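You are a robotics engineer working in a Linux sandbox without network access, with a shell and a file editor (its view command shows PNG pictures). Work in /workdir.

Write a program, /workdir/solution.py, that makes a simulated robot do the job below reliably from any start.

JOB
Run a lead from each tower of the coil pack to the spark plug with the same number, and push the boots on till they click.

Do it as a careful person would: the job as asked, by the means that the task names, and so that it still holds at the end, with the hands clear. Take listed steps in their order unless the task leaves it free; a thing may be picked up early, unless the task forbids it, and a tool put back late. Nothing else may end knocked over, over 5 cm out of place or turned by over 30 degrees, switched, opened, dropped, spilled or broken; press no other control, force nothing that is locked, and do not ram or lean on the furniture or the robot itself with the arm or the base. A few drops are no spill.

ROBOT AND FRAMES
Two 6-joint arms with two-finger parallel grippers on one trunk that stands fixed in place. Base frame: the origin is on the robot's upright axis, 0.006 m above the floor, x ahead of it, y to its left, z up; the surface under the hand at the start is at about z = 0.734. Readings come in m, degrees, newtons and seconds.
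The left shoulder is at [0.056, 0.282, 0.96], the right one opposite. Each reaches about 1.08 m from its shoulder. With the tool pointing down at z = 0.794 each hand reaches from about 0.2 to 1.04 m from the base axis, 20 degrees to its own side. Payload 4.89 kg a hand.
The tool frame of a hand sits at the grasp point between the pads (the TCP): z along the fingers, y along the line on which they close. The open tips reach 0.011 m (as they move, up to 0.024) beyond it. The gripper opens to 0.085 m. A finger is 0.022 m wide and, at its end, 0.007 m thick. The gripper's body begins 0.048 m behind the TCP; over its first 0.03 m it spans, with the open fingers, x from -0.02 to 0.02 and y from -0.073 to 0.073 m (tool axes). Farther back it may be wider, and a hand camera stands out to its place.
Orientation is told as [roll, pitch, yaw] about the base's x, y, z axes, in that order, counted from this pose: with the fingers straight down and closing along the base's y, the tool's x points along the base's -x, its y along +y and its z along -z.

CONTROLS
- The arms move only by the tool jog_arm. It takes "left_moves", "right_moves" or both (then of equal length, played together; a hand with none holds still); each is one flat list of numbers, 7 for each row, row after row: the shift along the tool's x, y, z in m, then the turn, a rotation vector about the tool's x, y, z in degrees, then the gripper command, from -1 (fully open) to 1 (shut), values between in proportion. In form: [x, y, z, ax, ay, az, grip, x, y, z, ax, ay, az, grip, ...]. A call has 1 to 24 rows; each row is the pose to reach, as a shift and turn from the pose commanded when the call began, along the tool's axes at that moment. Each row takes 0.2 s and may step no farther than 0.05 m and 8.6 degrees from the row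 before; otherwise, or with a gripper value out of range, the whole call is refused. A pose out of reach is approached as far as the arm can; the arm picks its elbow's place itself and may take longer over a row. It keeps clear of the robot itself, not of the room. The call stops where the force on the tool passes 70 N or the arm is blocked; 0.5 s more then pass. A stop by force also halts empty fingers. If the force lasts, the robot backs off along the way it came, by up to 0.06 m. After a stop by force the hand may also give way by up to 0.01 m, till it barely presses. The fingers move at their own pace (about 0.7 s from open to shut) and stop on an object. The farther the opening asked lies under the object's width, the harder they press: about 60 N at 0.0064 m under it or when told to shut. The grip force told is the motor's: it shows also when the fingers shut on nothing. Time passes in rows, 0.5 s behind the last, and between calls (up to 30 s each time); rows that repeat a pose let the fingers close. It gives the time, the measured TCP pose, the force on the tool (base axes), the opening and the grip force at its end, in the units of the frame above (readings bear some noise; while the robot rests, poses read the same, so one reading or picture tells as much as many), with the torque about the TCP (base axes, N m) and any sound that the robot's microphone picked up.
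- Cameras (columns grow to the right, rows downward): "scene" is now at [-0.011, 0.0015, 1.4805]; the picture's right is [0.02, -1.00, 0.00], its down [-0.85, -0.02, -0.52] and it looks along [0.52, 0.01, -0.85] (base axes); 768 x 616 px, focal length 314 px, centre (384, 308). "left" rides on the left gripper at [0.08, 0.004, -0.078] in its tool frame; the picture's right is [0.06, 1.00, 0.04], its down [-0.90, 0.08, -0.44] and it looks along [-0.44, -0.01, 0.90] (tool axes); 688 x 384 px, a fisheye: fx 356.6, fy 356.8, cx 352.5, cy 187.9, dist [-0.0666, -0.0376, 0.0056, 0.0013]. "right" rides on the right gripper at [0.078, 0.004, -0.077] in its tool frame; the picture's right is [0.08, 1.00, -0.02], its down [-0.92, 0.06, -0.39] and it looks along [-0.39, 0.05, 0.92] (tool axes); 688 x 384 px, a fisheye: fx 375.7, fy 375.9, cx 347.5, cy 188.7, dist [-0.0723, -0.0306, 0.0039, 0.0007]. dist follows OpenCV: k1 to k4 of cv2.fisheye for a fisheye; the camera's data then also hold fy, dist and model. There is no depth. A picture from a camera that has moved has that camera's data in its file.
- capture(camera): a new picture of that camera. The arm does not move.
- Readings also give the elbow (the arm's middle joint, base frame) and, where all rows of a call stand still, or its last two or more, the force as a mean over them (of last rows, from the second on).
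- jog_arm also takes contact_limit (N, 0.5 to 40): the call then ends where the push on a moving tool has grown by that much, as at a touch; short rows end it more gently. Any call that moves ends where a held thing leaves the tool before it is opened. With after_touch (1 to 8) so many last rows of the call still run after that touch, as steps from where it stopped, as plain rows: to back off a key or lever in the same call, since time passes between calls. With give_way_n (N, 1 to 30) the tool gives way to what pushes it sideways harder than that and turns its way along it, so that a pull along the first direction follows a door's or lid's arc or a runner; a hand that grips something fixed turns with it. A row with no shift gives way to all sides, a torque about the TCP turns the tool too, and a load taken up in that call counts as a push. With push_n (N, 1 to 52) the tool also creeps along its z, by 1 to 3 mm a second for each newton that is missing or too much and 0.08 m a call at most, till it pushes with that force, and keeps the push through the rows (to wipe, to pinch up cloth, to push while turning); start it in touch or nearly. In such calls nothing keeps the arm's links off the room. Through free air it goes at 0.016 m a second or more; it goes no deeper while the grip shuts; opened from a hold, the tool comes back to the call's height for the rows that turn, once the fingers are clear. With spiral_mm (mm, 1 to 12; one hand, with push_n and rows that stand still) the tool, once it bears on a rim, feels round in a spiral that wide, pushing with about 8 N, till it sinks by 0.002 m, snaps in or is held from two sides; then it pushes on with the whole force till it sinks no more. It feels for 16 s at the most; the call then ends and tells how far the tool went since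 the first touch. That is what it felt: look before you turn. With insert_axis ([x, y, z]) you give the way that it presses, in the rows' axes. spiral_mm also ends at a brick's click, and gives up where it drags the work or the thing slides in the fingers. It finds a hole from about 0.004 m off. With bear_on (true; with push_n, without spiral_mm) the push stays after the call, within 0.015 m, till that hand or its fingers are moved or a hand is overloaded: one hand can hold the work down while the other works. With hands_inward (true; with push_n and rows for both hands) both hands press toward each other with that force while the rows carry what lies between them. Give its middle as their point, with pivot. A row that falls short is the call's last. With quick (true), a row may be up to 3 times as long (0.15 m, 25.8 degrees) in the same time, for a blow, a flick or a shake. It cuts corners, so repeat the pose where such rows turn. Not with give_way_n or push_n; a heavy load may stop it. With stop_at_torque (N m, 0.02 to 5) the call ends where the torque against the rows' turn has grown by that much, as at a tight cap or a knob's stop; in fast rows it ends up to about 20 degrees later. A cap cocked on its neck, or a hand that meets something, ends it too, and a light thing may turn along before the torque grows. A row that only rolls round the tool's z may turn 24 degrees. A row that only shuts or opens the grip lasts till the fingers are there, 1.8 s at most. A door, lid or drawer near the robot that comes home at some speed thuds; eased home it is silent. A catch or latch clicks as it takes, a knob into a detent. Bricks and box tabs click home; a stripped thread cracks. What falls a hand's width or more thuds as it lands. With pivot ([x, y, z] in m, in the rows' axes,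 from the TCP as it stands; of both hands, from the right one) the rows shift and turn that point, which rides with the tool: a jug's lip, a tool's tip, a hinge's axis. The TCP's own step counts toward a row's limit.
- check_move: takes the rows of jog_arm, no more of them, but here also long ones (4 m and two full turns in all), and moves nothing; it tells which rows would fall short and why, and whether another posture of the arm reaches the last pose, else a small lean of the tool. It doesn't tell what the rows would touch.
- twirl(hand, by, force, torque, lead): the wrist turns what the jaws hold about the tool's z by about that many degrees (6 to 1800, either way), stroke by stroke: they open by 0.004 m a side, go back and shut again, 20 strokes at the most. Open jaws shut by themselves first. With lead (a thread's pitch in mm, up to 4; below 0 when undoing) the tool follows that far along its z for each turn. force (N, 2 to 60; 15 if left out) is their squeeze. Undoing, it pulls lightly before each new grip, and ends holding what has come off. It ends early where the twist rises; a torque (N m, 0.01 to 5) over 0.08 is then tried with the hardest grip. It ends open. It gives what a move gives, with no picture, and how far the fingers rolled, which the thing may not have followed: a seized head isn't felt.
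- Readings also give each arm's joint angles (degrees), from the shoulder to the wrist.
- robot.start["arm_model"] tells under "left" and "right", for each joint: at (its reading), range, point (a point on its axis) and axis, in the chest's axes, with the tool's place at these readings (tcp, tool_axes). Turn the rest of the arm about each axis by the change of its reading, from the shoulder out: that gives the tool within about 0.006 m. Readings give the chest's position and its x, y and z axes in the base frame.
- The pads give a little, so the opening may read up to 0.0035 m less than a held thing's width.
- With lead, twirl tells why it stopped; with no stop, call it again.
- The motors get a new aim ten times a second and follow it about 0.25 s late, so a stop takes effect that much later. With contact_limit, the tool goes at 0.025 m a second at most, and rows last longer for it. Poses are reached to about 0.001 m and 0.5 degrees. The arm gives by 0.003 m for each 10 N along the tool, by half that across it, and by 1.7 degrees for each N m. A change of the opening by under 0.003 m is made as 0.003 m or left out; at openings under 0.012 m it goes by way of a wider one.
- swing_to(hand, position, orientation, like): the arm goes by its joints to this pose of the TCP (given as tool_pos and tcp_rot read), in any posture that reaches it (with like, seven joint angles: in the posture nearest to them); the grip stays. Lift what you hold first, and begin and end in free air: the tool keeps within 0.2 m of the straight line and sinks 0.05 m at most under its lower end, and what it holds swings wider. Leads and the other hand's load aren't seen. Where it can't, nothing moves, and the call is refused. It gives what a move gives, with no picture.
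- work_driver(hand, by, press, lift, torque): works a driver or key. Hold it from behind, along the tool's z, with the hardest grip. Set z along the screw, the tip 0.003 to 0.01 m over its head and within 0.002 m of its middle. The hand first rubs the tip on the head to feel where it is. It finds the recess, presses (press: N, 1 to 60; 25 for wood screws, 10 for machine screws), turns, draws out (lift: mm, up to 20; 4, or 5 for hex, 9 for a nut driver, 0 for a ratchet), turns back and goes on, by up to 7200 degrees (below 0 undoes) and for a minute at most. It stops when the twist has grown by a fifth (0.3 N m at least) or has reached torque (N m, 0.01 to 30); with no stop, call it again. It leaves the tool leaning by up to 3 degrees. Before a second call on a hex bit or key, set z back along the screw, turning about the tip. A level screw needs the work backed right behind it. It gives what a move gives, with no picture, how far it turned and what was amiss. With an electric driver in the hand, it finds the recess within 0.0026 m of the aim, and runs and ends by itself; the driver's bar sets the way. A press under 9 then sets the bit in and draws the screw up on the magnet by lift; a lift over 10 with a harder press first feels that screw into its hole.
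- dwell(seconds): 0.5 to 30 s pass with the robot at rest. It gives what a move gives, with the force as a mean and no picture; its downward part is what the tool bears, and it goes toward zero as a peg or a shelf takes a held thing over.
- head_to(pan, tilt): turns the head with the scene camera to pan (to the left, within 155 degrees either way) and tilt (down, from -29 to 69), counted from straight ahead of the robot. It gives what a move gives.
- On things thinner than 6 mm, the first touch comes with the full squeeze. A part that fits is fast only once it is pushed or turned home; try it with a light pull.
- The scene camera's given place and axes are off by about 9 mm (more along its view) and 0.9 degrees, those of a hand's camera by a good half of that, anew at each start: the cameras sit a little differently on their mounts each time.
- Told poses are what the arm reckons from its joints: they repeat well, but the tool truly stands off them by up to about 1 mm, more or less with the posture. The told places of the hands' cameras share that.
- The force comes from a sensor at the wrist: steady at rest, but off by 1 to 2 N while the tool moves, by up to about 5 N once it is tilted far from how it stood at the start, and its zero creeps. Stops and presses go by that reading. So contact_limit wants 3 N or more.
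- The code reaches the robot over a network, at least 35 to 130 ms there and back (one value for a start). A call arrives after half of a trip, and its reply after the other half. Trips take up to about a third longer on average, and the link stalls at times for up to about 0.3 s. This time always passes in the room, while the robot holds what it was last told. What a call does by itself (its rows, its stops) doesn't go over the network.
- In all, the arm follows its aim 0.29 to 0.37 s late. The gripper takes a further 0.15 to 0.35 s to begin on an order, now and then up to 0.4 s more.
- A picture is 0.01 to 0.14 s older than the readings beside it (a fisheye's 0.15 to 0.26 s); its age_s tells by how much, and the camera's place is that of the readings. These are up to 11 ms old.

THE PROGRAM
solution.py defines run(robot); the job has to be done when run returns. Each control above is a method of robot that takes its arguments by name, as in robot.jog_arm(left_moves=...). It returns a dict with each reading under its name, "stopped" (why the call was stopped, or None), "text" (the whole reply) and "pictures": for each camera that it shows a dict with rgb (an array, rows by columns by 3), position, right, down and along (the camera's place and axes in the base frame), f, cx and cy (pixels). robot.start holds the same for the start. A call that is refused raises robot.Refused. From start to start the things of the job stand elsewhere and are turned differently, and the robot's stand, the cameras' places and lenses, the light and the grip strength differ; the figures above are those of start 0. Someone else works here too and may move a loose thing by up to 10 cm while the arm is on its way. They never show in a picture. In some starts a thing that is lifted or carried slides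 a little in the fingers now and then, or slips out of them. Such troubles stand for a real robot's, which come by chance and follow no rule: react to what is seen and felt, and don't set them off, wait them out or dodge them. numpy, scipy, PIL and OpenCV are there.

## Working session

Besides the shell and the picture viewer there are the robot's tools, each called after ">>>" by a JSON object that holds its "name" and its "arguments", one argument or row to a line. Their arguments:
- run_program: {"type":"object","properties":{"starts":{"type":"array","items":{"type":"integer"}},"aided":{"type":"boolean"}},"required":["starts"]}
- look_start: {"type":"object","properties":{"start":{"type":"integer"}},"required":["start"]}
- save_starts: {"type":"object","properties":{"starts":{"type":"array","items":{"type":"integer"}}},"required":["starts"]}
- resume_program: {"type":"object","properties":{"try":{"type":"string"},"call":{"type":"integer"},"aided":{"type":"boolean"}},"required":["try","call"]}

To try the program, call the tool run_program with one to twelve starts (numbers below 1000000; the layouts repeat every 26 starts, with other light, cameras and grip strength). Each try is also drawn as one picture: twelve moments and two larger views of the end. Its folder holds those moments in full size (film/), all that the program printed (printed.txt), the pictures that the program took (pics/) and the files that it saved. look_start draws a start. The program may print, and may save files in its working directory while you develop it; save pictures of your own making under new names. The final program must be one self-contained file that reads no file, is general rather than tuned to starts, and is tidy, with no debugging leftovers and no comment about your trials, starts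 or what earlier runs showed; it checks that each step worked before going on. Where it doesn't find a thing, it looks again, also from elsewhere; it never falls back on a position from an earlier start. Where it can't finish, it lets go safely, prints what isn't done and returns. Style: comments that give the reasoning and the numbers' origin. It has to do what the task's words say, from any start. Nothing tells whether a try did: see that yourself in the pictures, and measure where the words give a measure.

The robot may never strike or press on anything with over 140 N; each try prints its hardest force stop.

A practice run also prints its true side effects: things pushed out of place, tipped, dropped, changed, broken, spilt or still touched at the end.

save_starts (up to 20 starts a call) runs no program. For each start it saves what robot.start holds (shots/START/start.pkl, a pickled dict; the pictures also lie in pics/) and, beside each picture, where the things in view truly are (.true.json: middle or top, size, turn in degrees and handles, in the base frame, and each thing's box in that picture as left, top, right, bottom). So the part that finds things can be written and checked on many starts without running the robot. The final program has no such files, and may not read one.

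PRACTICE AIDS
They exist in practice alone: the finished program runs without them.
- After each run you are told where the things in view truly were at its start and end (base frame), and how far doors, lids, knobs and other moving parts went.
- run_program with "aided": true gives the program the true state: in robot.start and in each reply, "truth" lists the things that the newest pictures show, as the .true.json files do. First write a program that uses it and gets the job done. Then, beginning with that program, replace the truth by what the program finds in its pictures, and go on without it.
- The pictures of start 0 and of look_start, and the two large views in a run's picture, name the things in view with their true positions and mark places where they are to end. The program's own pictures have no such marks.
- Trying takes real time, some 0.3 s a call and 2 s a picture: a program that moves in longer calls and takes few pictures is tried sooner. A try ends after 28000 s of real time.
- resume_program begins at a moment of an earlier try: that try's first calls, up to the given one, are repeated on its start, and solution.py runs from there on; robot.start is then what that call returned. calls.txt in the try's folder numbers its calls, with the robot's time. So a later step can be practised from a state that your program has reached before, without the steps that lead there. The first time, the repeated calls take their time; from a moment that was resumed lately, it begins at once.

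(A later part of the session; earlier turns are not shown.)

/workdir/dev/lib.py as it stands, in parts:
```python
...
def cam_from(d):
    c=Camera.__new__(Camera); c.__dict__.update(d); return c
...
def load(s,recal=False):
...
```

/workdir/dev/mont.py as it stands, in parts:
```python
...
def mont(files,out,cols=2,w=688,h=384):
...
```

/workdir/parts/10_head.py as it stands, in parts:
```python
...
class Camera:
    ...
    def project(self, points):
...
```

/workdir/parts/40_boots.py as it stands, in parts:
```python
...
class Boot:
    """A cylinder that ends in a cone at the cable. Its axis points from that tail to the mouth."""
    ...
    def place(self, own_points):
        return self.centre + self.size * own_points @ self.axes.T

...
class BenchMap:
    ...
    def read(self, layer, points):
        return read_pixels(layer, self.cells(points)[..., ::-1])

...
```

```bash
cd /workdir && cat parts/45_leads.py dev/brief.sh dev/lib.py dev/t10.py dev/resume.py dev/build.sh
```

```text
class Lead:
    """A cable's course (points 5 mm apart) from left to right, and its boots (None if unseen)."""

    def __init__(self, course, boots):
        order = 1 if course[0, 1] > course[-1, 1] else -1
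        run = np.r_[0, np.cumsum(norm(np.diff(course[::order, :2], axis=0)))]
        marks = np.linspace(0, run[-1], int(run[-1] / 0.005) + 2)
        self.course = np.column_stack([np.interp(marks, run, c) for c in course[::order].T])
        self.length = run[-1]
        self.boots = dict(zip(HANDS, boots[::order]))
        # The centres of the left and the right boot; an unseen one continues the cable.
        self.ends = np.array([
            boot.centre if boot else course[0] + BOOT_HALF * unit(course[0] - course[:8][-1])
            for boot, course in zip(self.boots.values(), (self.course, self.course[::-1]))])
        left, right = (np.linspace(tail, 2 * end - tail, 11)[1:]
                       for end, tail in zip(self.ends, self.course[[0, -1]]))
        self.line = np.vstack([left[::-1], self.course, right])     # from mouth to mouth

    def lies_under(self, other):
        """Whether the other lead crosses over this one: the upper rises toward a crossing."""
        gap, nearest = cKDTree(other.line[:, :2]).query(self.line[:, :2])
        offset = other.line[nearest] - self.line
        side = np.cross(unit(np.gradient(self.line, axis=0)), offset)[:, 2]
        for run in ndimage.find_objects(ndimage.label(gap < 0.035)[0]):
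            beside = offset[run][np.abs(side[run]) > 0.008]
            if gap[run].min() < 0.006 and side[run].min() < -0.004 and side[run].max() > 0.004 \
                    and beside[:, 2].sum() > 0:
                return True
        return False

    def misfit(self, covered, bench):
        """How unlike a real lead this is: by its length, by gaps in the cable, and by kinks."""
        gap = 0.005 * np.sum(bench.read(covered, self.course) < 0.3)
        stretch = np.min(np.abs(self.length - np.array(CABLE_LENGTHS)))
        ways = [-boot.axis for boot in [self.boots["left"]] if boot]
        ways += list(np.diff(self.course[::4], axis=0))
        ways += [boot.axis for boot in [self.boots["right"]] if boot]
        bends = wrap(np.diff([heading(way) for way in ways]))
        self.info = (round(self.length, 3), round(gap, 3), round(np.sum((bends / 40) ** 2), 1))
        return 2 * np.log1p((stretch / 0.008) ** 2) + gap / 0.01 + np.sum((bends / 40) ** 2)


class Tracer:
    """Follows cables through the map as cheapest paths."""

    def __init__(self, bench, boots):
        self.bench = bench
        # A cable may run on unseen under a boot or under the engine.
        self.covered = np.maximum(cv2.GaussianBlur(bench.cable, (0, 0), 1.0),
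                                  np.float32(0.35) * (bench.grid[..., 0] > 0))
        for boot in boots:
            self.covered = np.maximum(self.covered,
                                      np.float32(0.35) * boot.covers(bench.grid + boot.centre * Z))
        near = ndimage.distance_transform_edt(bench.cable < 0.5) * bench.CELL < 0.035
        self.points = bench.grid[near]
        self.on_cable = bench.cable[near] > 0.5
        self.tree = cKDTree(self.points)
        toll = 1 + 12 * (1 - self.covered[near]) ** 2
        a, b = self.tree.query_pairs(2.3 * bench.CELL, output_type="ndarray").T
        self.graph = sparse.csr_matrix((norm(self.points[a] - self.points[b]) * (toll[a] + toll[b]),
                                        (a, b)), shape=(len(toll),) * 2)

    def _paths_from(self, point):
        return dijkstra(self.graph, directed=False, indices=self.tree.query(point * (1, 1, 0))[1],
                        return_predecessors=True)

    def course(self, start, end):
        before = self._paths_from(start)[1]
        nodes = [self.tree.query(end * (1, 1, 0))[1]]
        while before[nodes[-1]] >= 0:
            nodes.append(before[nodes[-1]])
        course = np.vstack([start, self.points[nodes[::-1]], end])
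        heights = self.bench.read(self.bench.height * (self.bench.cable > 0.3), course)
        course[:, 2] = np.maximum(ndimage.median_filter(heights, 9), CABLE_RADIUS)
        return ndimage.gaussian_filter1d(course, 1.5, axis=0, mode="nearest")

    def stray(self, leads):
        """Which nodes lie on cable that none of these leads accounts for."""
        known = np.vstack([lead.course for lead in leads] + [X]) * (1, 1, 0)
        return self.on_cable & (cKDTree(known).query(self.points)[0] > 0.015) \
            & (self.points[:, 0] > -0.31) & (self.points[:, 1] < 0.4)

    def farthest(self, start, among):
        """The far end of the cable that begins here; each gap on the way counts against a node."""
        gain = norm(self.points - start) - self._paths_from(start)[0] / 8
        return self.points[np.argmax(np.where(among, gain, gain - 1))]


def find_leads(bench, boots, finished, barred):
    """Pair the boots up into leads, so that all of them together fit the map best.

    `finished` holds pairs of boots that are known to be joined. `barred(a, b)` tells whether a
    pull has shown two boots not to be. Returns the finished leads and the others.
    """
    tracer = Tracer(bench, boots + [boot for pair in finished for boot in pair])
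    fitted = [Lead(tracer.course(a.tail, b.tail), (a, b)) for a, b in finished]
    options = {}
    for a, b in itertools.combinations(boots, 2):
        if not barred(a, b):
            lead = Lead(tracer.course(a.tail, b.tail), (a, b))
            options[a, b] = (lead.misfit(tracer.covered, bench), lead)

    @functools.cache
    def best(rest):
        if not rest:
            return 0.0, []
        cost, leads = best(rest[1:])
        choices = [(cost + 10, leads)]      # the price of leaving a boot unpaired
        for other in rest[1:]:
            if (rest[0], other) in options:
                own_cost, lead = options[rest[0], other]
                cost, leads = best(tuple(boot for boot in rest[1:] if boot is not other))
                choices.append((cost + own_cost, leads + [lead]))
        return min(choices, key=lambda choice: choice[0])

    leads = list(best(tuple(boots))[1])
    # Where a boot is hidden under the engine, its cable is followed as far as it shows.
    single = [boot for boot in boots if not any(boot in lead.boots.values() for lead in leads)]
    for boot in single + [None]:
        stray = tracer.stray(fitted + leads)
        if stray.sum() > 100 and len(fitted + leads) < 4:
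            inmost = tracer.points[stray][np.argsort(tracer.points[stray, 1])[stray.sum() // 2]]
            start = boot.tail if boot else tracer.farthest(inmost, stray)
            lead = Lead(tracer.course(start, tracer.farthest(start, stray)), (boot, None))
            if lead.length > 0.1:
                leads.append(lead)
    return fitted, leads


grep -v "on post\|\. start \|\. seat \|\. pull\|in hand\|   true\|\. F \|hover\|heard: snap\|MOVE FAILED\|clicked on and\|^    *\.$\|from left to" $1/printed.txt | sed 's/array//g; s/the force on the tool changed by as much as was asked[^[]*/CONTACT /; s/([0-9.]*, [0-9.]*, [0-9.]*) //; s/[(,)]//g; s/  */ /g' | cut -c1-${2:-220}
import glob,pickle,os,sys,time
for _f in sorted(glob.glob('/workdir/parts/*.py')): exec(compile(open(_f).read(),_f,'exec'))
sys.path.insert(0,'/workdir/dev')
from mont import mont
np.set_printoptions(precision=4,suppress=True,linewidth=180)
def log(*a): print("  .",*a)
class Fake:
    def __init__(s,start): s.start=start
def cam_from(d):
    c=Camera.__new__(Camera); c.__dict__.update(d); return c
def data_path(s):
    return sorted(glob.glob(f'/workdir/runs/0[01]?_start{s}/data.pkl'))[-1]
def load(s,recal=False):
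    D=pickle.load(open(data_path(s),'rb'))
    rig=Rig(Fake(D['start'])); rig.origin,rig.axes=D['origin'],D['axes']
    raws=[cam_from(d) for d in D['raws']]
    c=f'/workdir/cache/cal{s}.pkl'
    if recal or not os.path.exists(c):
        b=calibrate(rig,raws); pickle.dump((rig.origin,rig.axes,rig.mount_error,b),open(c,'wb'))
    rig.origin,rig.axes,rig.mount_error,b=pickle.load(open(c,'rb'))
    return rig,raws,D['truth'],b
def true_leads(truth,rig=None):
    f=(lambda p:(np.array(p)-rig.origin)@rig.axes) if rig else np.array
    out=[]; B=[f(x['centre']) for x in truth if x['name']=='lead boot']
    for x in truth:
        if x['name']=='plug lead':
            e=[]
            for c in (f(x['corners'][0]),f(x['corners'][2])):
                b=min(B,key=lambda b:abs(np.linalg.norm(b-c)-.026)); e.append((b,unit(b-c)))
            out.append(sorted(e,key=lambda q:-q[0][1]))
    return out
def load2(s):
    rig,raws,truth,b=load(s); rig.origin,rig.axes,pl,pr=pickle.load(open(f'/workdir/cache/frame{s}.pkl','rb'))
    return rig,[rig.corrected(r) for r in raws],true_leads(truth,rig),(b-rig.origin)@rig.axes
def survey_of(run,n):
    D=pickle.load(open(f'/workdir/runs/{run}/survey{n:02d}.pkl','rb')); D['cams']=[cam_from(c) for c in D['cams']]; return D
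exec(open('/workdir/dev/lib.py').read())
np.set_printoptions(precision=3,legacy='1.25')
V='-v' in sys.argv
if not V:
    def log(*a): pass
posts={(h,n):np.array([0,y,.06]) for h,ns,ys in (('left',(1,2,3,4),(.12,.04,-.04,-.12)),('right',(1,4,2,3),(-.26,-.3,-.34,-.38))) for n,y in zip(ns,ys)}
ims=[]
def draw(F,sc,txt):
    im=np.zeros((150,430,3),np.uint8); f=lambda p:((np.array([.45,.04])-np.asarray(p)[...,1::-1])*380*8).astype(np.int32)
    g=level_grid(np.arange(-.35,0,.002),np.arange(-.7,.45,.002),0); c=g[np.abs(sc.needed.clearance(g))<.001]; q=f(c)//8; im[q[:,1],q[:,0]]=90
    cv2.line(im,f([sc.edges[0],.45])//8,f([sc.edges[0],-.7])//8,(90,90,90))
    for l in F:
        col=[(255,255,255),(0,255,0),(255,255,0),(255,128,255)][l.k]
        cv2.polylines(im,[f(l.line)],False,col,1,16,3); cv2.polylines(im,[f(l.line[1:9]),f(l.line[-9:-1])],False,col,5,16,3)
    cv2.putText(im,txt,(2,12),0,.42,(0,255,255)); ims.append(im)
for s in map(int,[a for a in sys.argv[1:] if a[0]!='-']):
    rig,cams,L,b=load2(s); d,B=pickle.load(open(f'cache/M{s}.pkl','rb')); M=BenchMap.__new__(BenchMap); M.__dict__=d; B=[Boot(c,a,z*1.06) for c,a,z in B]
    t=time.time(); _,F=find_leads(M,B,[],lambda a,b:False); edges=np.percentile(b,1,axis=0)[:2]-.012
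    M.cable=M.cable*0
    for k,l in enumerate(F): l.k=k
    visits=[]; out=[]
    sc=Scene(rig,posts,edges,M,[],F,visits); und=[(a.k,c.k) for a in F for c in F if a is not c and a.lies_under(c)]; draw(F,sc,f'{s} under {und}')
    drawn=False
    for it in range(14):
        sc=Scene(rig,posts,edges,M,[],F,visits); st=sc.next_step(False)
        if st is None: out.append('STUCK' if F else ''); break
        l,G,P=st
        if P is None:
            if not drawn: draw(F,sc,' '.join(out)); drawn=True
            F=[o for o in F if o is not l]; out.append(f'F{l.k}'); continue
        h,g=next(iter(G.items())); R=P[h][1]@g.axes.T; piv=np.mean([q.point for q in G.values()],0)
        visits+=[q.point for q in G.values()]
        line=P[h][0]+(l.line-g.position)@R.T; arms=(l.line-piv)*(1,1,0)
        if len(G)==1:
            sw=unit(np.cross(Z,arms@R.T)); lag=2.7*norm(arms)**3; line=line-np.clip(((line-l.line)*sw).sum(-1),-lag,lag)[:,None]*sw
        line[:,2]=.0035+.001*it+.004
        n=Lead(line[10:-10],[Boot(line[5]*(1,1,0)+.009*Z,line[0]-line[10]),Boot(line[-6]*(1,1,0)+.009*Z,line[-1]-line[-11])]); n.k=l.k
        F=[n if o is l else o for o in F]; out.append(('d' if len(G)==1 else 'P')+str(l.k))
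    if not drawn: draw(F,sc,' '.join(out))
    print(s,round(time.time()-t),und,' '.join(out),flush=True)
mont(ims,'view/b.jpg' if '-b' in sys.argv else 'view/a.jpg',4,430,150)

def resumed(robot,run_name,n):
    """Fitter as it was after survey n of an earlier try."""
    import glob
    now=robot.start; s=int(run_name.split('start')[1])
    p=f'/workdir/runs/{run_name}/start.pkl'
    start=pickle.load(open(p,'rb')) if glob.glob(p) else pickle.load(open(sorted(glob.glob(f'/workdir/runs/0[01]?_start{s}/data.pkl'))[-1],'rb'))['start']
    class Proxy:
        def __getattr__(self,k): return start if k=='start' else getattr(robot,k)
    F=Fitter(Proxy()); D=pickle.load(open(f'/workdir/runs/{run_name}/survey{n:02d}.pkl','rb'))
    F.rig.reply=now; F.rig.origin,F.rig.axes,F.rig.mount_error=D['origin'],D['axes'],D['mount']; F.__dict__.update(D['state'])
    return F
cd /workdir; cat parts/*.py dev/tail.py > solution.py; python3 -c "import ast;ast.parse(open('solution.py').read())" && python3 -c "exec(open('solution.py').read())"
```

```bash
cd /workdir && sh dev/build.sh && sh dev/brief.sh runs/015_start2 | cut -c1-260
```

```text
=== survey 0 robot 37 real 99
 . L 0.328 [[-0.061 0.073 0.01 ] 82 [-0.069 -0.29 0.009] -62]
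 . L 0.488 [[-0.288 0.111 0.01 ] 114 [-0.172 -0.405 0.008] -85]
 . L 0.489 [[-0.136 0.045 0.009] 94 [-0.067 -0.483 0.008] -79]
 . L 0.489 [[-0.275 0.267 0.01 ] 103 [-0.292 -0.257 0.009] -105]
 . ready [2 0 1 0 3 1] waiting [0 2]
 . moves [-0.014 2 2 0.062 0 1 0.069 0 1]
 . step 2 ['left' [-0.136 0.045 0.009] 94 0.0 True 'right' [-0.067 -0.483 0.008] -79 0.0 True] [[-0.196 0.105] 94 [-0.127 -0.423] -79]
 . widths [0.0176 0.0176] [[-0.6055 0.4933 -0.1 ] [-0.5033 0.2944 0.4 ]]
=== survey 1 robot 97 real 172
 . L 0.327 [[-0.061 0.073 0.009] 82 [-0.069 -0.29 0.009] -63]
 . L 0.488 [[-0.197 0.105 0.009] 95 [-0.127 -0.423 0.008] -80]
 . L 0.488 [[-0.288 0.111 0.011] 114 [-0.172 -0.405 0.008] -84]
 . L 0.489 [[-0.275 0.266 0.01 ] 103 [-0.292 -0.257 0.009] -105]
 . ready [1 0 2 0 3 1] waiting [0]
 . moves [0.062 0 1 0.058 0 1]
 . step 0 ['right' [-0.092 -0.24 0.006] -73 0 False] [[-0.242 -0.28 ] -73]
 . widths [0.0056] [[-0.4022 0.1955 0. ]]
=== survey 2 robot 236 real 2596
 . L 0.488 [[-0.288 0.111 0.011] 114 [-0.172 -0.405 0.008] -84]
 . L 0.329 [[-0.108 -0.001 0.01 ] 57 [-0.229 -0.335 0.008] -72]
 . L 0.488 [[-0.197 0.105 0.009] 95 [-0.127 -0.423 0.008] -80]
 . L 0.489 [[-0.275 0.266 0.01 ] 103 [-0.292 -0.257 0.009] -105]
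 . ready [1 0 2 1 0 1 3 1] waiting [1]
 . step 1 ['left' [-0.108 -0.001 0.01 ] 57 0.0 True 'right' [-0.229 -0.335 0.008] -72 0.0 True] None
 . widths [0.0172 0.0172] [[-0.3 -0.0033 0.3 ] [-0.8999 -0.01 0. ]]
 . seated left 1 41 31.1 [-2.321 1.8743 -0.7 ]
 . seated right 1 31 28.8 [-0.4067 0.5955 0.6 ]
=== survey 3 robot 369 real 2760
 . L 0.488 [[-0.288 0.111 0.01 ] 114 [-0.172 -0.405 0.008] -84]
 . L 0.489 [[-0.197 0.105 0.009] 94 [-0.127 -0.423 0.008] -80]
 . L 0.489 [[-0.275 0.267 0.009] 103 [-0.292 -0.257 0.009] -105]
 . ready [1 0 0 0 2 1] waiting []
 . step 1 ['left' [-0.197 0.105 0.009] 94 0.0 True 'right' [-0.127 -0.423 0.008] -80 0.0 True] None
 . widths [0.0176 0.0176] [[-0.2133 1.1977 0.3 ] [-0.3022 0.1966 0.4 ]]
 . seated left 1 28 30.8 [-1.1899 -0.9133 -2.7 ]
 . seated right 1 45 31.8 [-2.5909 -0.8289 -1.8 ]
=== survey 4 robot 491 real 2920
 . L 0.487 [[-0.288 0.111 0.01 ] 114 [-0.172 -0.405 0.008] -84]
 . L 0.489 [[-0.275 0.266 0.009] 103 [-0.292 -0.257 0.009] -105]
 . ready [0 0 1 1] waiting []
 . step 0 ['left' [-0.288 0.111 0.01 ] 114 0.0 True 'right' [-0.172 -0.405 0.008] -84 0.0 True] None
 . widths [0.0176 0.0176] [[-0.5022 0.1944 0.4 ] [-0.7089 0.7922 0.9 ]]
 . REPLY 569.0 stopped in row 1 left hand: the force on the tool passed its limit at 77 N the readings are from after the [] ['left' [-0.0484 0.1198 0.0658] [-6.6 0.6 0. ] 0.0176]
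 . seated left 0 66 -13.0 [ 1.501 -0.0833 0.9 ]
 . seated right 1 45 31.0 [-2.3921 -0.7267 -2.8 ]
 . REPLY 622.4 None ['heard: thud'] ['left' [-0.0692 0.1208 0.2008] [-0.6 0.6 -0.8] 0.0281 'right' [-0.0352 -0.2619 0.1996] [-0.3 -0.2 -0.4] 0.0281]
=== survey 5 robot 641 real 3147
 . L 0.479 [[-0.071 0.126 0.009] 51 [-0.046 -0.26 0.059] 0]
 . L 0.489 [[-0.275 0.266 0.009] 103 [-0.292 -0.257 0.009] -105]
 . widths [0.0176] [[-0.3955 -0.4044 0.3 ]]
 . REPLY 663.7 None ['heard: pop'] ['right' [-0.0631 -0.2601 0.0766] [ 0.3 0.3 -0.1] 0.0176]
laying the lead down to take it anew
=== survey 6 robot 719 real 3255
 . L 0.488 [[-0.173 0.031 0.009] 79 [-0.231 -0.498 0.008] -90]
 . L 0.489 [[-0.275 0.266 0.01 ] 103 [-0.292 -0.257 0.009] -104]
 . ready [0 0 1 0] waiting [0]
 . step 0 ['left' [-0.173 0.031 0.009] 79 0.0 True 'right' [-0.231 -0.498 0.008] -90 0.0 True] None
 . widths [0.0176 0.0176] [[-0.2033 0.2978 0.1 ] [-0.7044 0.3922 0.5 ]]
 . seated left 1 27 29.9 [-4.4097 0.851 3.6 ]
 . seated right 1 44 29.7 [-3.3987 -0.1379 -1.3 ]
=== survey 7 robot 841 real 3437
 . L 0.489 [[-0.275 0.266 0.009] 103 [-0.292 -0.257 0.009] -105]
 . ready [0 0] waiting []
 . step 0 ['left' [-0.275 0.266 0.009] 103 0.0 True 'right' [-0.292 -0.257 0.009] -105 0.0 True] None
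 . widths [0.0176 0.0176] [[0.6922 0.7078 0.6 ] [-0.6955 -0.4078 0.8 ]]
 . seated left 1 22 29.0 [-0.8855 -1.3099 -2.5 ]
 . seated right 1 41 30.5 [-2.7032 0.2699 1.3 ]
=== survey 8 robot 960 real 3607
done: all four leads are clicked on at both ends
```

```bash
cd /workdir && awk '/survey 4/,/survey 5/' runs/015_start2/printed.txt | cut -c1-220; ls runs/015_start2; free -m
```

```text
=== survey 4 robot 491 real 2920
  . F 0.475  [(array([-0.046, -0.04 ,  0.06 ]), 0), (array([-0.045, -0.38 ,  0.059]), 0)]
  . F 0.323  [(array([-0.045, -0.12 ,  0.06 ]), 0), (array([-0.046, -0.3  ,  0.059]), 0)]
  . L 0.487 (0.487, 0.0, 0.8) [(array([-0.288,  0.111,  0.01 ]), 114), (array([-0.172, -0.405,  0.008]), -84)]
  . L 0.489 (0.489, 0.0, 1.0) [(array([-0.275,  0.266,  0.009]), 103), (array([-0.292, -0.257,  0.009]), -105)]
  . ready [(0, 0), (1, 1)] waiting []
  . step 0 [('left', array([-0.288,  0.111,  0.01 ]), 114, 0.0, True), ('right', array([-0.172, -0.405,  0.008]), -84, 0.0, True)] None
  . hover left [-0.0003  0.0003  0.    ] 0.99
  . hover right [ 0.     -0.0007  0.    ] 0.96
  . widths [0.0176, 0.0176] [array([-0.5022,  0.1944,  0.4   ]), array([-0.7089,  0.7922,  0.9   ])]
  . in hand left [0.0005 0.0006 0.017 ] [-0.9978 -0.0034  0.0655] 0.981 0.93
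  .    true [ 0.0026 -0.0006  0.0165]
  . in hand right [-0.0005  0.0003  0.0168] [-1.     -0.0026 -0.0053] 0.971 0.93
  .    true [ 0.0018 -0.0002  0.0166]
  . pull 0.5285 [-0.1    -0.0011  0.    ]
  . pull 0.5325 [-0.2033  0.2978  0.2   ]
  . pull 0.5364 [-0.0111  0.9999  0.    ]
  . pull 0.5394 [-0.0323  2.8998  0.1   ]
  . in hand left [0.0012 0.0006 0.0117] [-0.9889 -0.0032 -0.1482] 0.981 0.76
  .    true [ 0.0026 -0.0002  0.0175]
  . in hand right [-0.0013  0.0004  0.0173] [-0.9992 -0.0029 -0.0402] 0.971 0.74
  .    true [0.0014 0.0009 0.0162]
  . start left 0.4 [ 0.6178 -1.5932  0.5   ] [ 0.5 -0.8]
  . start left 1.5 [-9.5105  0.8942  2.7   ] [-0.2 -0.4]
  . start left 6.7 [-2.8943 -0.5323 -3.1   ] [-1.  -2.1]
  . start left 9.6 [-4.7908 -0.8534 -4.    ] [-0.4 -2.7]
  . start left 14.6 [-3.7808 -1.7422 -3.2   ] [-0.7 -3.9]
  . start right -0.3 [ 0.8988  0.11   -0.8   ] [ 0.4 -0.2]
  . start right 3.8 [ 0.3089 -0.7966 -1.1   ] [ 0.1 -0.5]
  . start right 8.4 [-0.0011  0.1     0.    ] [-0.2 -0.6]
  . start right 11.8 [-0.9033  0.29    0.7   ] [-0.3  0.1]
  . seat left 17.5 [-5.0997 -0.0568 -3.3   ]
  . seat left 18.5 [-7.3917 -0.7824 -2.7   ]
  . seat left 19.5 [-18.2056   0.3973   0.    ]
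  . seat left 20.5 [-22.9975  -0.3561  -0.6   ]
  . seat left 21.2 [-28.0372   3.188   -0.1   ]
  . seat left 22.4 [-35.3334   2.8067  -0.8   ]
  . seat left 23.2 [-37.0888  -1.2131  -1.    ]
  . seat left 23.4 [-43.2118   0.8189  -0.6   ]
  . seat left 23.4 [-41.4796  -2.062    2.4   ]
  . seat left 23.1 [-41.5974  -0.4632   4.8   ]
  . seat left 22.9 [-46.8949  -0.7222   4.9   ]
  . seat left 22.5 [-45.0994  -0.3022   3.2   ]
  . seat left 22.4 [-48.8048   0.1566   5.7   ]
  . seat left 22.0 [-49.5735  -2.6522   4.5   ]
  . seat left 21.5 [-55.4977  -0.518    5.    ]
  . seat left 21.2 [-59.6662  -3.3646   4.8   ]
  . REPLY 569.0 stopped in row 1 (left hand): the force on the tool passed its limit at 77 N (the readings are from after the  [] [('left', array([-0.0484,  0.1198,  0.0658]), array([-6.6,  0.6,  0. ]), 0.0176)]
  . seat left 22.9 [-5.2097  0.842   0.5   ]
  . seat left 22.6 [-8.2151  1.3086  0.6   ]
  . seat left 23.0 [-14.6269   2.3373  -0.8   ]
  . seat left 24.0 [-21.812    0.9572  -2.2   ]
  . seat left 25.2 [-24.8029   0.1238  -1.6   ]
  . seat left 26.3 [-30.3148   1.1625  -1.6   ]
  . seat left 27.0 [-34.9212   1.7113  -0.1   ]
  . seat left 27.7 [-39.1909  -1.0364   0.9   ]
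  . seat left 27.4 [-40.8863  -1.4554   1.4   ]
  . seat left 27.4 [-41.8796  -2.0664   4.1   ]
  . seat left 27.1 [-44.1995  -0.2922   5.1   ]
  . seat left 26.7 [-46.6726  -2.7199   4.7   ]
  . seat left 26.3 [-49.3891  -1.25     4.6   ]
  . seat left 25.8 [-51.4901  -1.1734   3.7   ]
  . seat left 25.7 [-53.4855  -1.5956   5.2   ]
  . seat left 25.4 [-55.9765  -2.4234   5.    ]
  . seat left 24.8 [-66.1304   2.3638  -1.9   ]
  . seated left 0 66 -13.0 [ 1.501  -0.0833  0.9   ]
  . seat right 13.7 [-0.8999 -0.01    0.    ]
  . seat right 14.8 [-6.4007  0.0287  1.4   ]
  . seat right 15.5 [-12.6014   0.0597   2.    ]
  . seat right 16.3 [-16.7978  -0.2871   2.8   ]
  . seat right 21.7 [-6.7007  0.0254 -2.3   ]
  . seat right 22.3 [-13.2981  -0.2481   1.3   ]
  . seat right 22.9 [-18.9988  -0.2116   0.8   ]
  . seat right 23.2 [-24.7985  -0.2761   2.3   ]
  . seat right 23.3 [-32.4657  -3.2617   4.    ]
  . seat right 23.5 [-37.0955  -0.6131   0.6   ]
  . seat right 24.1 [-44.1961  -0.5922   2.6   ]
  . seat right 24.6 [-46.3982  -0.4167   0.8   ]
  . REPLY 604.5 None ['heard: snap'] [('right', array([-0.0406, -0.2605,  0.0763]), array([-39.7,   1.2,  -2.4]), 0.0176)]
  . seat right 30.8 [-38.6065   0.3701  -2.8   ]
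  . seat right 30.9 [-44.6928  -0.8977   0.2   ]
  . seated right 1 45 31.0 [-2.3921 -0.7267 -2.8   ]
tower 1: clicked on and stood a pull of 6 N
  . REPLY 622.4 None ['heard: thud'] [('left', array([-0.0692,  0.1208,  0.2008]), array([-0.6,  0.6, -0.8]), 0.0281), ('right', array([-0.0352, -0.2619,  0.1996]), array([-0.3, -0.2, -0.4]), 0.0281)]
  . on post [0.     0.1199 0.0599] -0.064 0.0
  . on post [ 0.0018 -0.2599  0.0591] -0.071 0.88
  . on post [ 0.     -0.1199  0.0599] -0.07 0.91
  . on post [ 0.0017 -0.3     0.0591] -0.071 0.87
  . on post [ 0.     -0.04    0.0599] -0.07 0.91
  . on post [ 0.0016 -0.3802  0.0591] -0.07 0.75
=== survey 5 robot 641 real 3147
calls.txt
film
film.png
hand.pkl
map00.png
map01.png
map02.png
map03.png
map04.png
map05.png
map06.png
map07.png
map08.png
pics
printed.txt
solution.py
survey00.pkl
survey01.pkl
survey02.pkl
survey03.pkl
survey04.pkl
survey05.pkl
survey06.pkl
survey07.pkl
survey08.pkl
               total        used        free      shared  buff/cache   available
Mem:            3987         397        3452          13         382        3589
Swap:              0           0           0
```

```bash
cd /workdir && sh dev/brief.sh runs/015_start12 | grep -v " L \|widths"| cut -c1-240;  sh dev/brief.sh runs/015_start19 | grep -v " L \|widths" | cut -c1-240
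```

```text
=== survey 0 robot 35 real 113
 . ready [1 0] waiting [0 2 3]
 . moves [0.053 0 1 0.087 0 1 0.136 2 1 0.049 3 1]
 . step 3 ['right' [-0.096 -0.208 0.031] -57 0 False] [[-0.216 -0.208] -62]
=== survey 1 robot 154 real 2552
 . ready [3 0 2 0] waiting [0 1 3]
 . moves [0.004 3 2 -0.021 2 2 0.091 0 1 0.086 0 1 0.103 1 1]
 . step 2 ['left' [-0.225 0.2 0.009] 86 0.0 True 'right' [-0.244 -0.327 0.008] -76 0.0 True] [[-0.245 0.22 ] 86 [-0.264 -0.307] -76]
=== survey 2 robot 226 real 2625
 . ready [3 0 2 0] waiting [0 1 3]
 . moves [-0.002 3 2 0.099 0 1 0.088 0 1 0.103 1 1]
 . step 3 ['left' [-0.172 0.255 0.01 ] 71 0.0 True 'right' [-0.201 -0.264 0.008] -68 0.0 True] [[-0.182 0.175] 71 [-0.211 -0.344] -68]
=== survey 3 robot 277 real 2686
 . ready [1 0 3 0] waiting [0 2]
 . moves [0.055 0 1 0.087 0 1 0.103 2 1]
 . step 0 ['left' [-0.093 0.116 0.009] 86 -16 True] [[-0.248 0.318] 66]
=== survey 4 robot 334 real 2764
 . ready [3 0 1 1] waiting [0 3]
 . moves [0.014 3 2 0.322 1 2 0.061 0 1 0.076 2 1]
 . step 3 ['left' [-0.242 0.321 0.01 ] 80 0.0 True 'right' [-0.148 -0.014 0.01 ] -59 0.0 True] [[-0.207 0.345] 55 [-0.263 0.002] -84]
=== survey 5 robot 392 real 2837
 . ready [1 0 3 1] waiting [2]
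 . moves [0.06 0 1 0.055 2 1]
 . step 2 ['left' [-0.09 -0.052 0.004] 64 5 False] [[-0.168 -0.053] 64]
=== survey 6 robot 441 real 2891
 . ready [1 0 0 0 3 1] waiting [1]
 . step 1 ['left' [-0.125 0.024 0.01 ] 69 0.0 True 'right' [-0.13 -0.49 0.009] -72 0.0 True] None
 . seated left 1 39 30.1 [-0.3694 -0.2521 -0.2 ]
 . seated right 1 29 29.5 [-3.0265 -0.0078 0.8 ]
=== survey 7 robot 555 real 3052
 . ready [0 0 1 1] waiting []
 . step 0 ['left' [-0.183 0.177 0.01 ] 68 0.0 True 'right' [-0.213 -0.343 0.008] -71 0.0 True] None
 . seated left 1 23 29.6 [-0.1895 -0.8331 0.3 ]
 . seated right 1 37 30.5 [-4.2608 -0.5792 0.6 ]
=== survey 8 robot 666 real 3225
 . ready [1 1] waiting []
 . moves [0.3 1 2 0.057 0 1]
 . step 0 ['left' [-0.286 0.103 0.004] 107 0 False] [[-0.226 0.043] 102]
=== survey 9 robot 716 real 3290
 . ready [0 0] waiting [0]
 . step 0 ['left' [-0.239 0.311 0.01 ] 86 0.0 True 'right' [-0.219 -0.059 0.009] -88 0.0 True] None
 . seated left 1 26 29.8 [ 0.6023 -2.9457 0.1 ]
 . seated right 1 36 29.8 [-2.6254 0.7532 -1.7 ]
=== survey 10 robot 832 real 3459
 . ready [0 0] waiting []
 . step 0 ['left' [-0.244 0.22 0.009] 82 0.0 True 'right' [-0.266 -0.307 0.009] -77 0.0 True] None
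 . seated left 1 38 29.7 [-2.8466 -0.5888 -2.1 ]
 . seated right 1 40 30.2 [-2.7475 -0.5754 -2. ]
=== survey 11 robot 948 real 3630
done: all four leads are clicked on at both ends
=== survey 0 robot 36 real 118
 . ready [0 1 2 1] waiting [0 1 3]
 . moves [0.263 0 2 0.108 1 1 0.163 3 1]
 . step 1 ['left' [-0.104 0.127 0.01 ] 77 -8 True] [[-0.287 -0.013] 92]
 . REPLY 82.1 None ['heard: thud'] ['left' [-0.311 -0.0126 0.1999] [ 0.6 0.4 -1. ] 0.0281]
=== survey 1 robot 196 real 2575
 . ready [1 0 2 2] waiting [0 3]
 . moves [0.061 1 2 0.653 2 2 0.097 0 1 0.142 3 1]
 . step 1 ['left' [-0.279 0.041 0.012] 124 0.0 True 'right' [-0.253 -0.419 0.01 ] -172 0.0 True] [[-0.279 -0.099] 124 [-0.253 -0.559] -172]
=== survey 2 robot 272 real 2671
 . ready [2 2] waiting [0 3]
 . moves [0.609 2 2 0.165 0 1 0.165 0 1 0.164 1 1 0.043 3 1]
 . step 3 ['right' [-0.273 -0.094 0.011] -53 0 True] [[-0.133 -0.134] -58]
=== survey 3 robot 328 real 2742
 . ready [2 1 3 2] waiting [0 3]
 . moves [0.367 2 2 0.572 3 2 0.102 0 1 0.111 0 1 0.08 1 1]
 . step 1 ['right' [-0.19 -0.223 0.015] -97 0 False] [[-0.09 -0.143] -107]
=== survey 4 robot 382 real 2810
 . ready [1 1 2 1] waiting [0 2 3]
 . moves [0.353 1 2 0.273 2 2 0.038 0 1 0.083 3 1 0.092 3 1]
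 . step 0 ['right' [-0.135 -0.323 0.023] -108 0 True] [[-0.105 -0.463] -98]
=== survey 5 robot 438 real 2870
 . ready [1 0 3 1] waiting [0 1 2]
 . moves [0.011 1 2 0.347 3 2 0.053 0 1 0.087 2 1]
 . step 1 ['left' [-0.126 0.071 0.011] 96 0.0 True 'right' [-0.105 -0.464 0.011] -93 0.0 True] [[-0.286 -0.009] 96 [-0.265 -0.544] -93]
=== survey 6 robot 495 real 2933
 . ready [0 1] waiting [1 2]
 . moves [0.329 0 2 0.054 1 1 0.074 2 1 0.155 3 1]
 . step 1 ['left' [-0.24 -0.075 0.008] 81 0 False] [[-0.26 0.065] 86]
=== survey 7 robot 551 real 3002
 . ready [1 0 0 1] waiting [1 3]
 . moves [0.014 1 2 0.345 0 2 0.123 2 1 0.042 3 1]
 . step 1 ['left' [-0.26 0.122 0.01 ] 94 0.0 True 'right' [-0.191 -0.237 0.01 ] -82 0.0 True] [[-0.239 0.045] 84 [-0.233 -0.32 ] -92]
=== survey 8 robot 607 real 3075
 . ready [1 0 0 1] waiting [2]
 . moves [0.328 0 2 0.039 2 1 0.137 3 1]
 . step 2 ['right' [-0.227 -0.569 0.012] -135 0 False] [[-0.227 -0.589] -135]
=== survey 9 robot 658 real 3134
 . ready [0 0 3 0 1 0] waiting [3]
 . step 3 ['left' [-0.147 -0.111 0.01 ] 87 0.0 True 'right' [-0.259 -0.619 0.009] -145 0.0 True] None
 . seated left 1 24 28.7 [ 0.3213 -0.8347 -3.2 ]
 . seated right 1 39 28.6 [-2.3374 -0.2766 0.4 ]
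=== survey 10 robot 772 real 3305
 . ready [0 0 2 1] waiting []
 . step 0 ['left' [-0.241 0.044 0.01 ] 84 0.0 True 'right' [-0.234 -0.32 0.009] -92 0.0 True] None
 . seated left 1 44 28.7 [-3.4804 -0.6686 1. ]
 . seated right 1 40 28.8 [-2.7774 0.3687 0.4 ]
=== survey 11 robot 889 real 3477
 . ready [0 1] waiting []
 . moves [0.295 0 2 0.095 1 1]
 . step 1 ['right' [-0.245 -0.19 0.004] -101 0 False] [[-0.195 -0.07 ] -101]
=== survey 12 robot 944 real 3549
 . ready [1 0 0 0] waiting []
 . step 1 ['left' [-0.211 0.315 0.01 ] 134 0.0 True 'right' [-0.23 -0.182 0.01 ] -111 0.0 True] None
 . seated left 1 24 28.9 [-3.0438 -0.3089 1.1 ]
 . seated right 1 26 28.8 [-2.1994 0.1119 0.5 ]
=== survey 13 robot 1058 real 3723
 . ready [0 0] waiting []
 . step 0 ['left' [-0.284 -0.004 0.011] 96 0.0 True 'right' [-0.262 -0.54 0.01 ] -92 0.0 True] None
 . seated left 1 43 30.9 [ 2.0841 -1.3064 -0.6 ]
 . seated right 1 52 28.9 [-3.9843 -1.725 0.1 ]
=== survey 14 robot 1176 real 3911
done: all four leads are clicked on at both ends
```

```bash
cd /workdir && cat > dev/t15.py <<'EOF'
exec(open('/workdir/dev/lib.py').read())
ims=[]
for r in sys.argv[1:]:
    H=pickle.load(open(f'runs/{r}/hand.pkl','rb'))
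    for k,h in enumerate(H):
        c=cam_from(h['cam']); b=Boot(*h['fit']); g=Boot(*h['guess'])
        second=len(h['args'][1])==3
        print(r,k,c.name,'2nd' if second else '1st',(b.centre*1e3).round(1),round(np.degrees(np.arcsin(b.axis[2])),1),round(b.size,3),'err',None if h['true'] is None else ((b.centre-h['true'])*1e3).round(1))
        if second or '-a' in sys.argv:
            im=np.ascontiguousarray(c.rgb[...,::-1]).copy()
            cv2.polylines(im,[cv2.convexHull((c.project(b.place(b.RIMS))*8).astype(np.int32))],True,(0,255,0),1,16,3)
            p=c.project(b.centre).astype(int); ims.append(im[max(p[1]-110,0):p[1]+110,p[0]-110:p[0]+110])
mont(ims,'view/a.jpg',6,260,260)
EOF
python3 dev/t15.py 015_start2 015_start12 015_start19; cat dev/mont.py
```

```text
015_start2 0 left 1st [ 0.2  0.5 16.7] 1.0 0.972 err [-1.5  1.2 -0.9]
015_start2 1 right 1st [-0.6  0.4 16.5] -0.7 0.972 err [-1.8 -0.1  0.2]
015_start2 2 left 2nd [-0.2  0.5 16.8] 1.0 0.972 err [-2.2  0.1 -0.2]
015_start2 3 right 2nd [-0.6  0.4 16.5] -0.7 0.972 err [-1.3  0.1  0.6]
015_start2 4 left 1st [ 0.4  0.6 16.9] -0.4 0.976 err [-1.6  0.9 -0.4]
015_start2 5 right 1st [-0.5  0.3 16.1] -0.5 0.97 err [-2.2  0.4  0.4]
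015_start2 6 left 2nd [ 0.1  0.6 16.6] 0.3 0.976 err [-1.1 -0.3 -1. ]
015_start2 7 right 2nd [-1.9  0.3 17.3] -2.3 0.97 err [-3.5  0.4  1.9]
015_start2 8 left 1st [ 0.5  0.6 17. ] 3.8 0.981 err [-2.1  1.2  0.5]
015_start2 9 right 1st [-0.5  0.3 16.8] -0.3 0.971 err [-2.3  0.5  0.2]
015_start2 10 left 2nd [ 1.2  0.6 11.7] -8.5 0.981 err [-1.4  0.8 -5.8]
015_start2 11 right 2nd [-1.3  0.4 17.3] -2.3 0.971 err [-2.7 -0.5  1.1]
015_start2 12 left 1st [-0.6  0.5 17.3] -0.3 0.972 err [-1.   0.4 -0.8]
015_start2 13 right 1st [-0.9  0.3 16.7] -0.5 0.976 err [-2.8 -0.4  0.5]
015_start2 14 left 2nd [-1.   0.5 16.9] 0.8 0.972 err [-1.  -0.1 -1.4]
015_start2 15 right 2nd [-0.9  0.3 16.7] -0.5 0.976 err [-2.1 -0.1  0.5]
015_start2 16 left 1st [ 0.4  0.5 16.4] -0.2 0.965 err [-1.4  0.7 -0.8]
015_start2 17 right 1st [-0.3  0.4 17. ] -0.1 0.971 err [-1.8  0.3 -0.3]
015_start2 18 left 2nd [ 0.4  0.5 15.9] -0.8 0.965 err [-1.3  0.1 -1.6]
015_start2 19 right 2nd [-1.5  0.4 17.8] -1.9 0.971 err [-2.3  0.   0.2]
015_start12 0 left 1st [ 0.6  0.6 16.7] 1.8 0.997 err [-2.2  0.3 -0.4]
015_start12 1 right 1st [-0.4  0.3 16.9] -1.4 0.99 err [-3.5  0.2 -0.1]
015_start12 2 left 2nd [-0.   0.5 17.4] 0.9 0.997 err [-2.5  0.3 -0.1]
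015_start12 3 right 2nd [-0.7  0.3 17.2] -1.9 0.99 err [-2.9 -0.4  0.2]
015_start12 4 left 1st [-0.5  0.5 16.1] -1.3 0.997 err [-1.4  0.2 -0.8]
015_start12 5 right 1st [-0.5  0.2 17.3] -1.5 0.997 err [-4.3  0.   0.3]
015_start12 6 left 2nd [-1.2  0.5 16.6] -1.3 0.997 err [-2.3  1.   0.6]
015_start12 7 right 2nd [-1.   0.3 17.6] -2.3 0.997 err [-3.5 -0.8  1.2]
015_start12 8 left 1st [ 0.2  0.5 16.6] 1.2 0.999 err [-1.6  0.6 -0.4]
015_start12 9 right 1st [-0.5  0.3 17.3] -0.7 0.995 err [-2.6  0.4 -0.3]
015_start12 10 left 2nd [-0.6  0.5 16.7] 2.4 0.999 err [-3.   0.9 -0.3]
015_start12 11 right 2nd [-0.7  0.3 17.3] -1.4 0.995 err [-2.7 -0.2  0.2]
015_start12 12 left 1st [ 0.1  0.6 17.6] -0.6 0.997 err [-2.3  0.9 -0.7]
015_start12 13 right 1st [-0.6  0.4 17.8] -1.5 0.991 err [-3.8  0.8  0.2]
015_start12 14 left 2nd [-0.6  0.6 18.2] -1.2 0.997 err [-2.6  1.2  0.8]
015_start12 15 right 2nd [-0.8  0.4 17.9] -2.0 0.991 err [-3.4  0.2  0.2]
015_start19 0 left 1st [-0.7  0.2 16.6] -0.3 1.036 err [-2.8  0.4 -1. ]
015_start19 1 right 1st [ 0.2  0.3 16.9] -1.5 1.033 err [-2.3  1.1 -0.4]
015_start19 2 left 2nd [-1.3  0.2 16.9] -0.7 1.036 err [-3.1 -0.3 -0.3]
015_start19 3 right 2nd [-0.3  0.4 17.1] -2.2 1.033 err [-2.8  0.6 -0.4]
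015_start19 4 left 1st [ 0.3  0.2 17.3] -4.3 1.042 err [-2.4  0.2 -0.3]
015_start19 5 right 1st [-0.1  0.2 16.6] -1.0 1.034 err [-1.9  1.  -0.4]
015_start19 6 left 2nd [-0.2  0.2 17.9] -5.3 1.042 err [-3.1  0.6  0.1]
015_start19 7 right 2nd [-0.7  0.3 17. ] -3.4 1.034 err [-2.7  0.4  0.1]
015_start19 8 left 1st [ 0.   0.2 16.2] -0.5 1.039 err [-2.4  0.4 -0.9]
015_start19 9 right 1st [ 0.4  0.4 16.9] -1.3 1.038 err [-2.4  0.2 -0.7]
015_start19 10 left 2nd [-0.8  0.2 16.5] -1.0 1.039 err [-3.2  0.7 -0.6]
015_start19 11 right 2nd [ 0.   0.4 16.8] -3.7 1.038 err [-3.2  0.3 -0.3]
015_start19 12 left 1st [-0.3  0.2 15.9] -6.3 1.044 err [-1.9  0.4  0.3]
015_start19 13 right 1st [ 0.6  0.4 16.8] -6.9 1.042 err [-1.7  0.6 -0.4]
015_start19 14 left 2nd [-1.1  0.2 16.8] -8.0 1.044 err [-3.1  0.7  0.8]
015_start19 15 right 2nd [ 0.1  0.4 17.3] -8.4 1.042 err [-2.4  0.3  0.6]
import sys,glob,cv2,numpy as np,os
def mont(files,out,cols=2,w=688,h=384):
    ims=[]
    for f in files:
        im=cv2.imread(f) if isinstance(f,str) else f
        s=min(w/im.shape[1],h/im.shape[0]); im=cv2.resize(im,None,fx=s,fy=s,interpolation=cv2.INTER_CUBIC if s>1 else cv2.INTER_AREA)
        c=np.zeros((h,w,3),np.uint8); c[:im.shape[0],:im.shape[1]]=im[:h,:w]
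        if isinstance(f,str): cv2.putText(c,os.path.basename(f)[:-4],(4,16),0,0.5,(0,255,255),1)
        ims.append(c)
    while len(ims)%cols: ims.append(ims[0]*0)
    cv2.imwrite(out,np.vstack([np.hstack(ims[i:i+cols]) for i in range(0,len(ims),cols)]),[1,92])
if __name__=='__main__':
    d=sys.argv[1]; fs=sorted(glob.glob(d+'/pics/*.png'))
    if len(sys.argv)>2: fs=[f for f in fs if int(os.path.basename(f).split('_')[0]) in map(int,sys.argv[2:])]
    mont(fs,'view/a.jpg')
```

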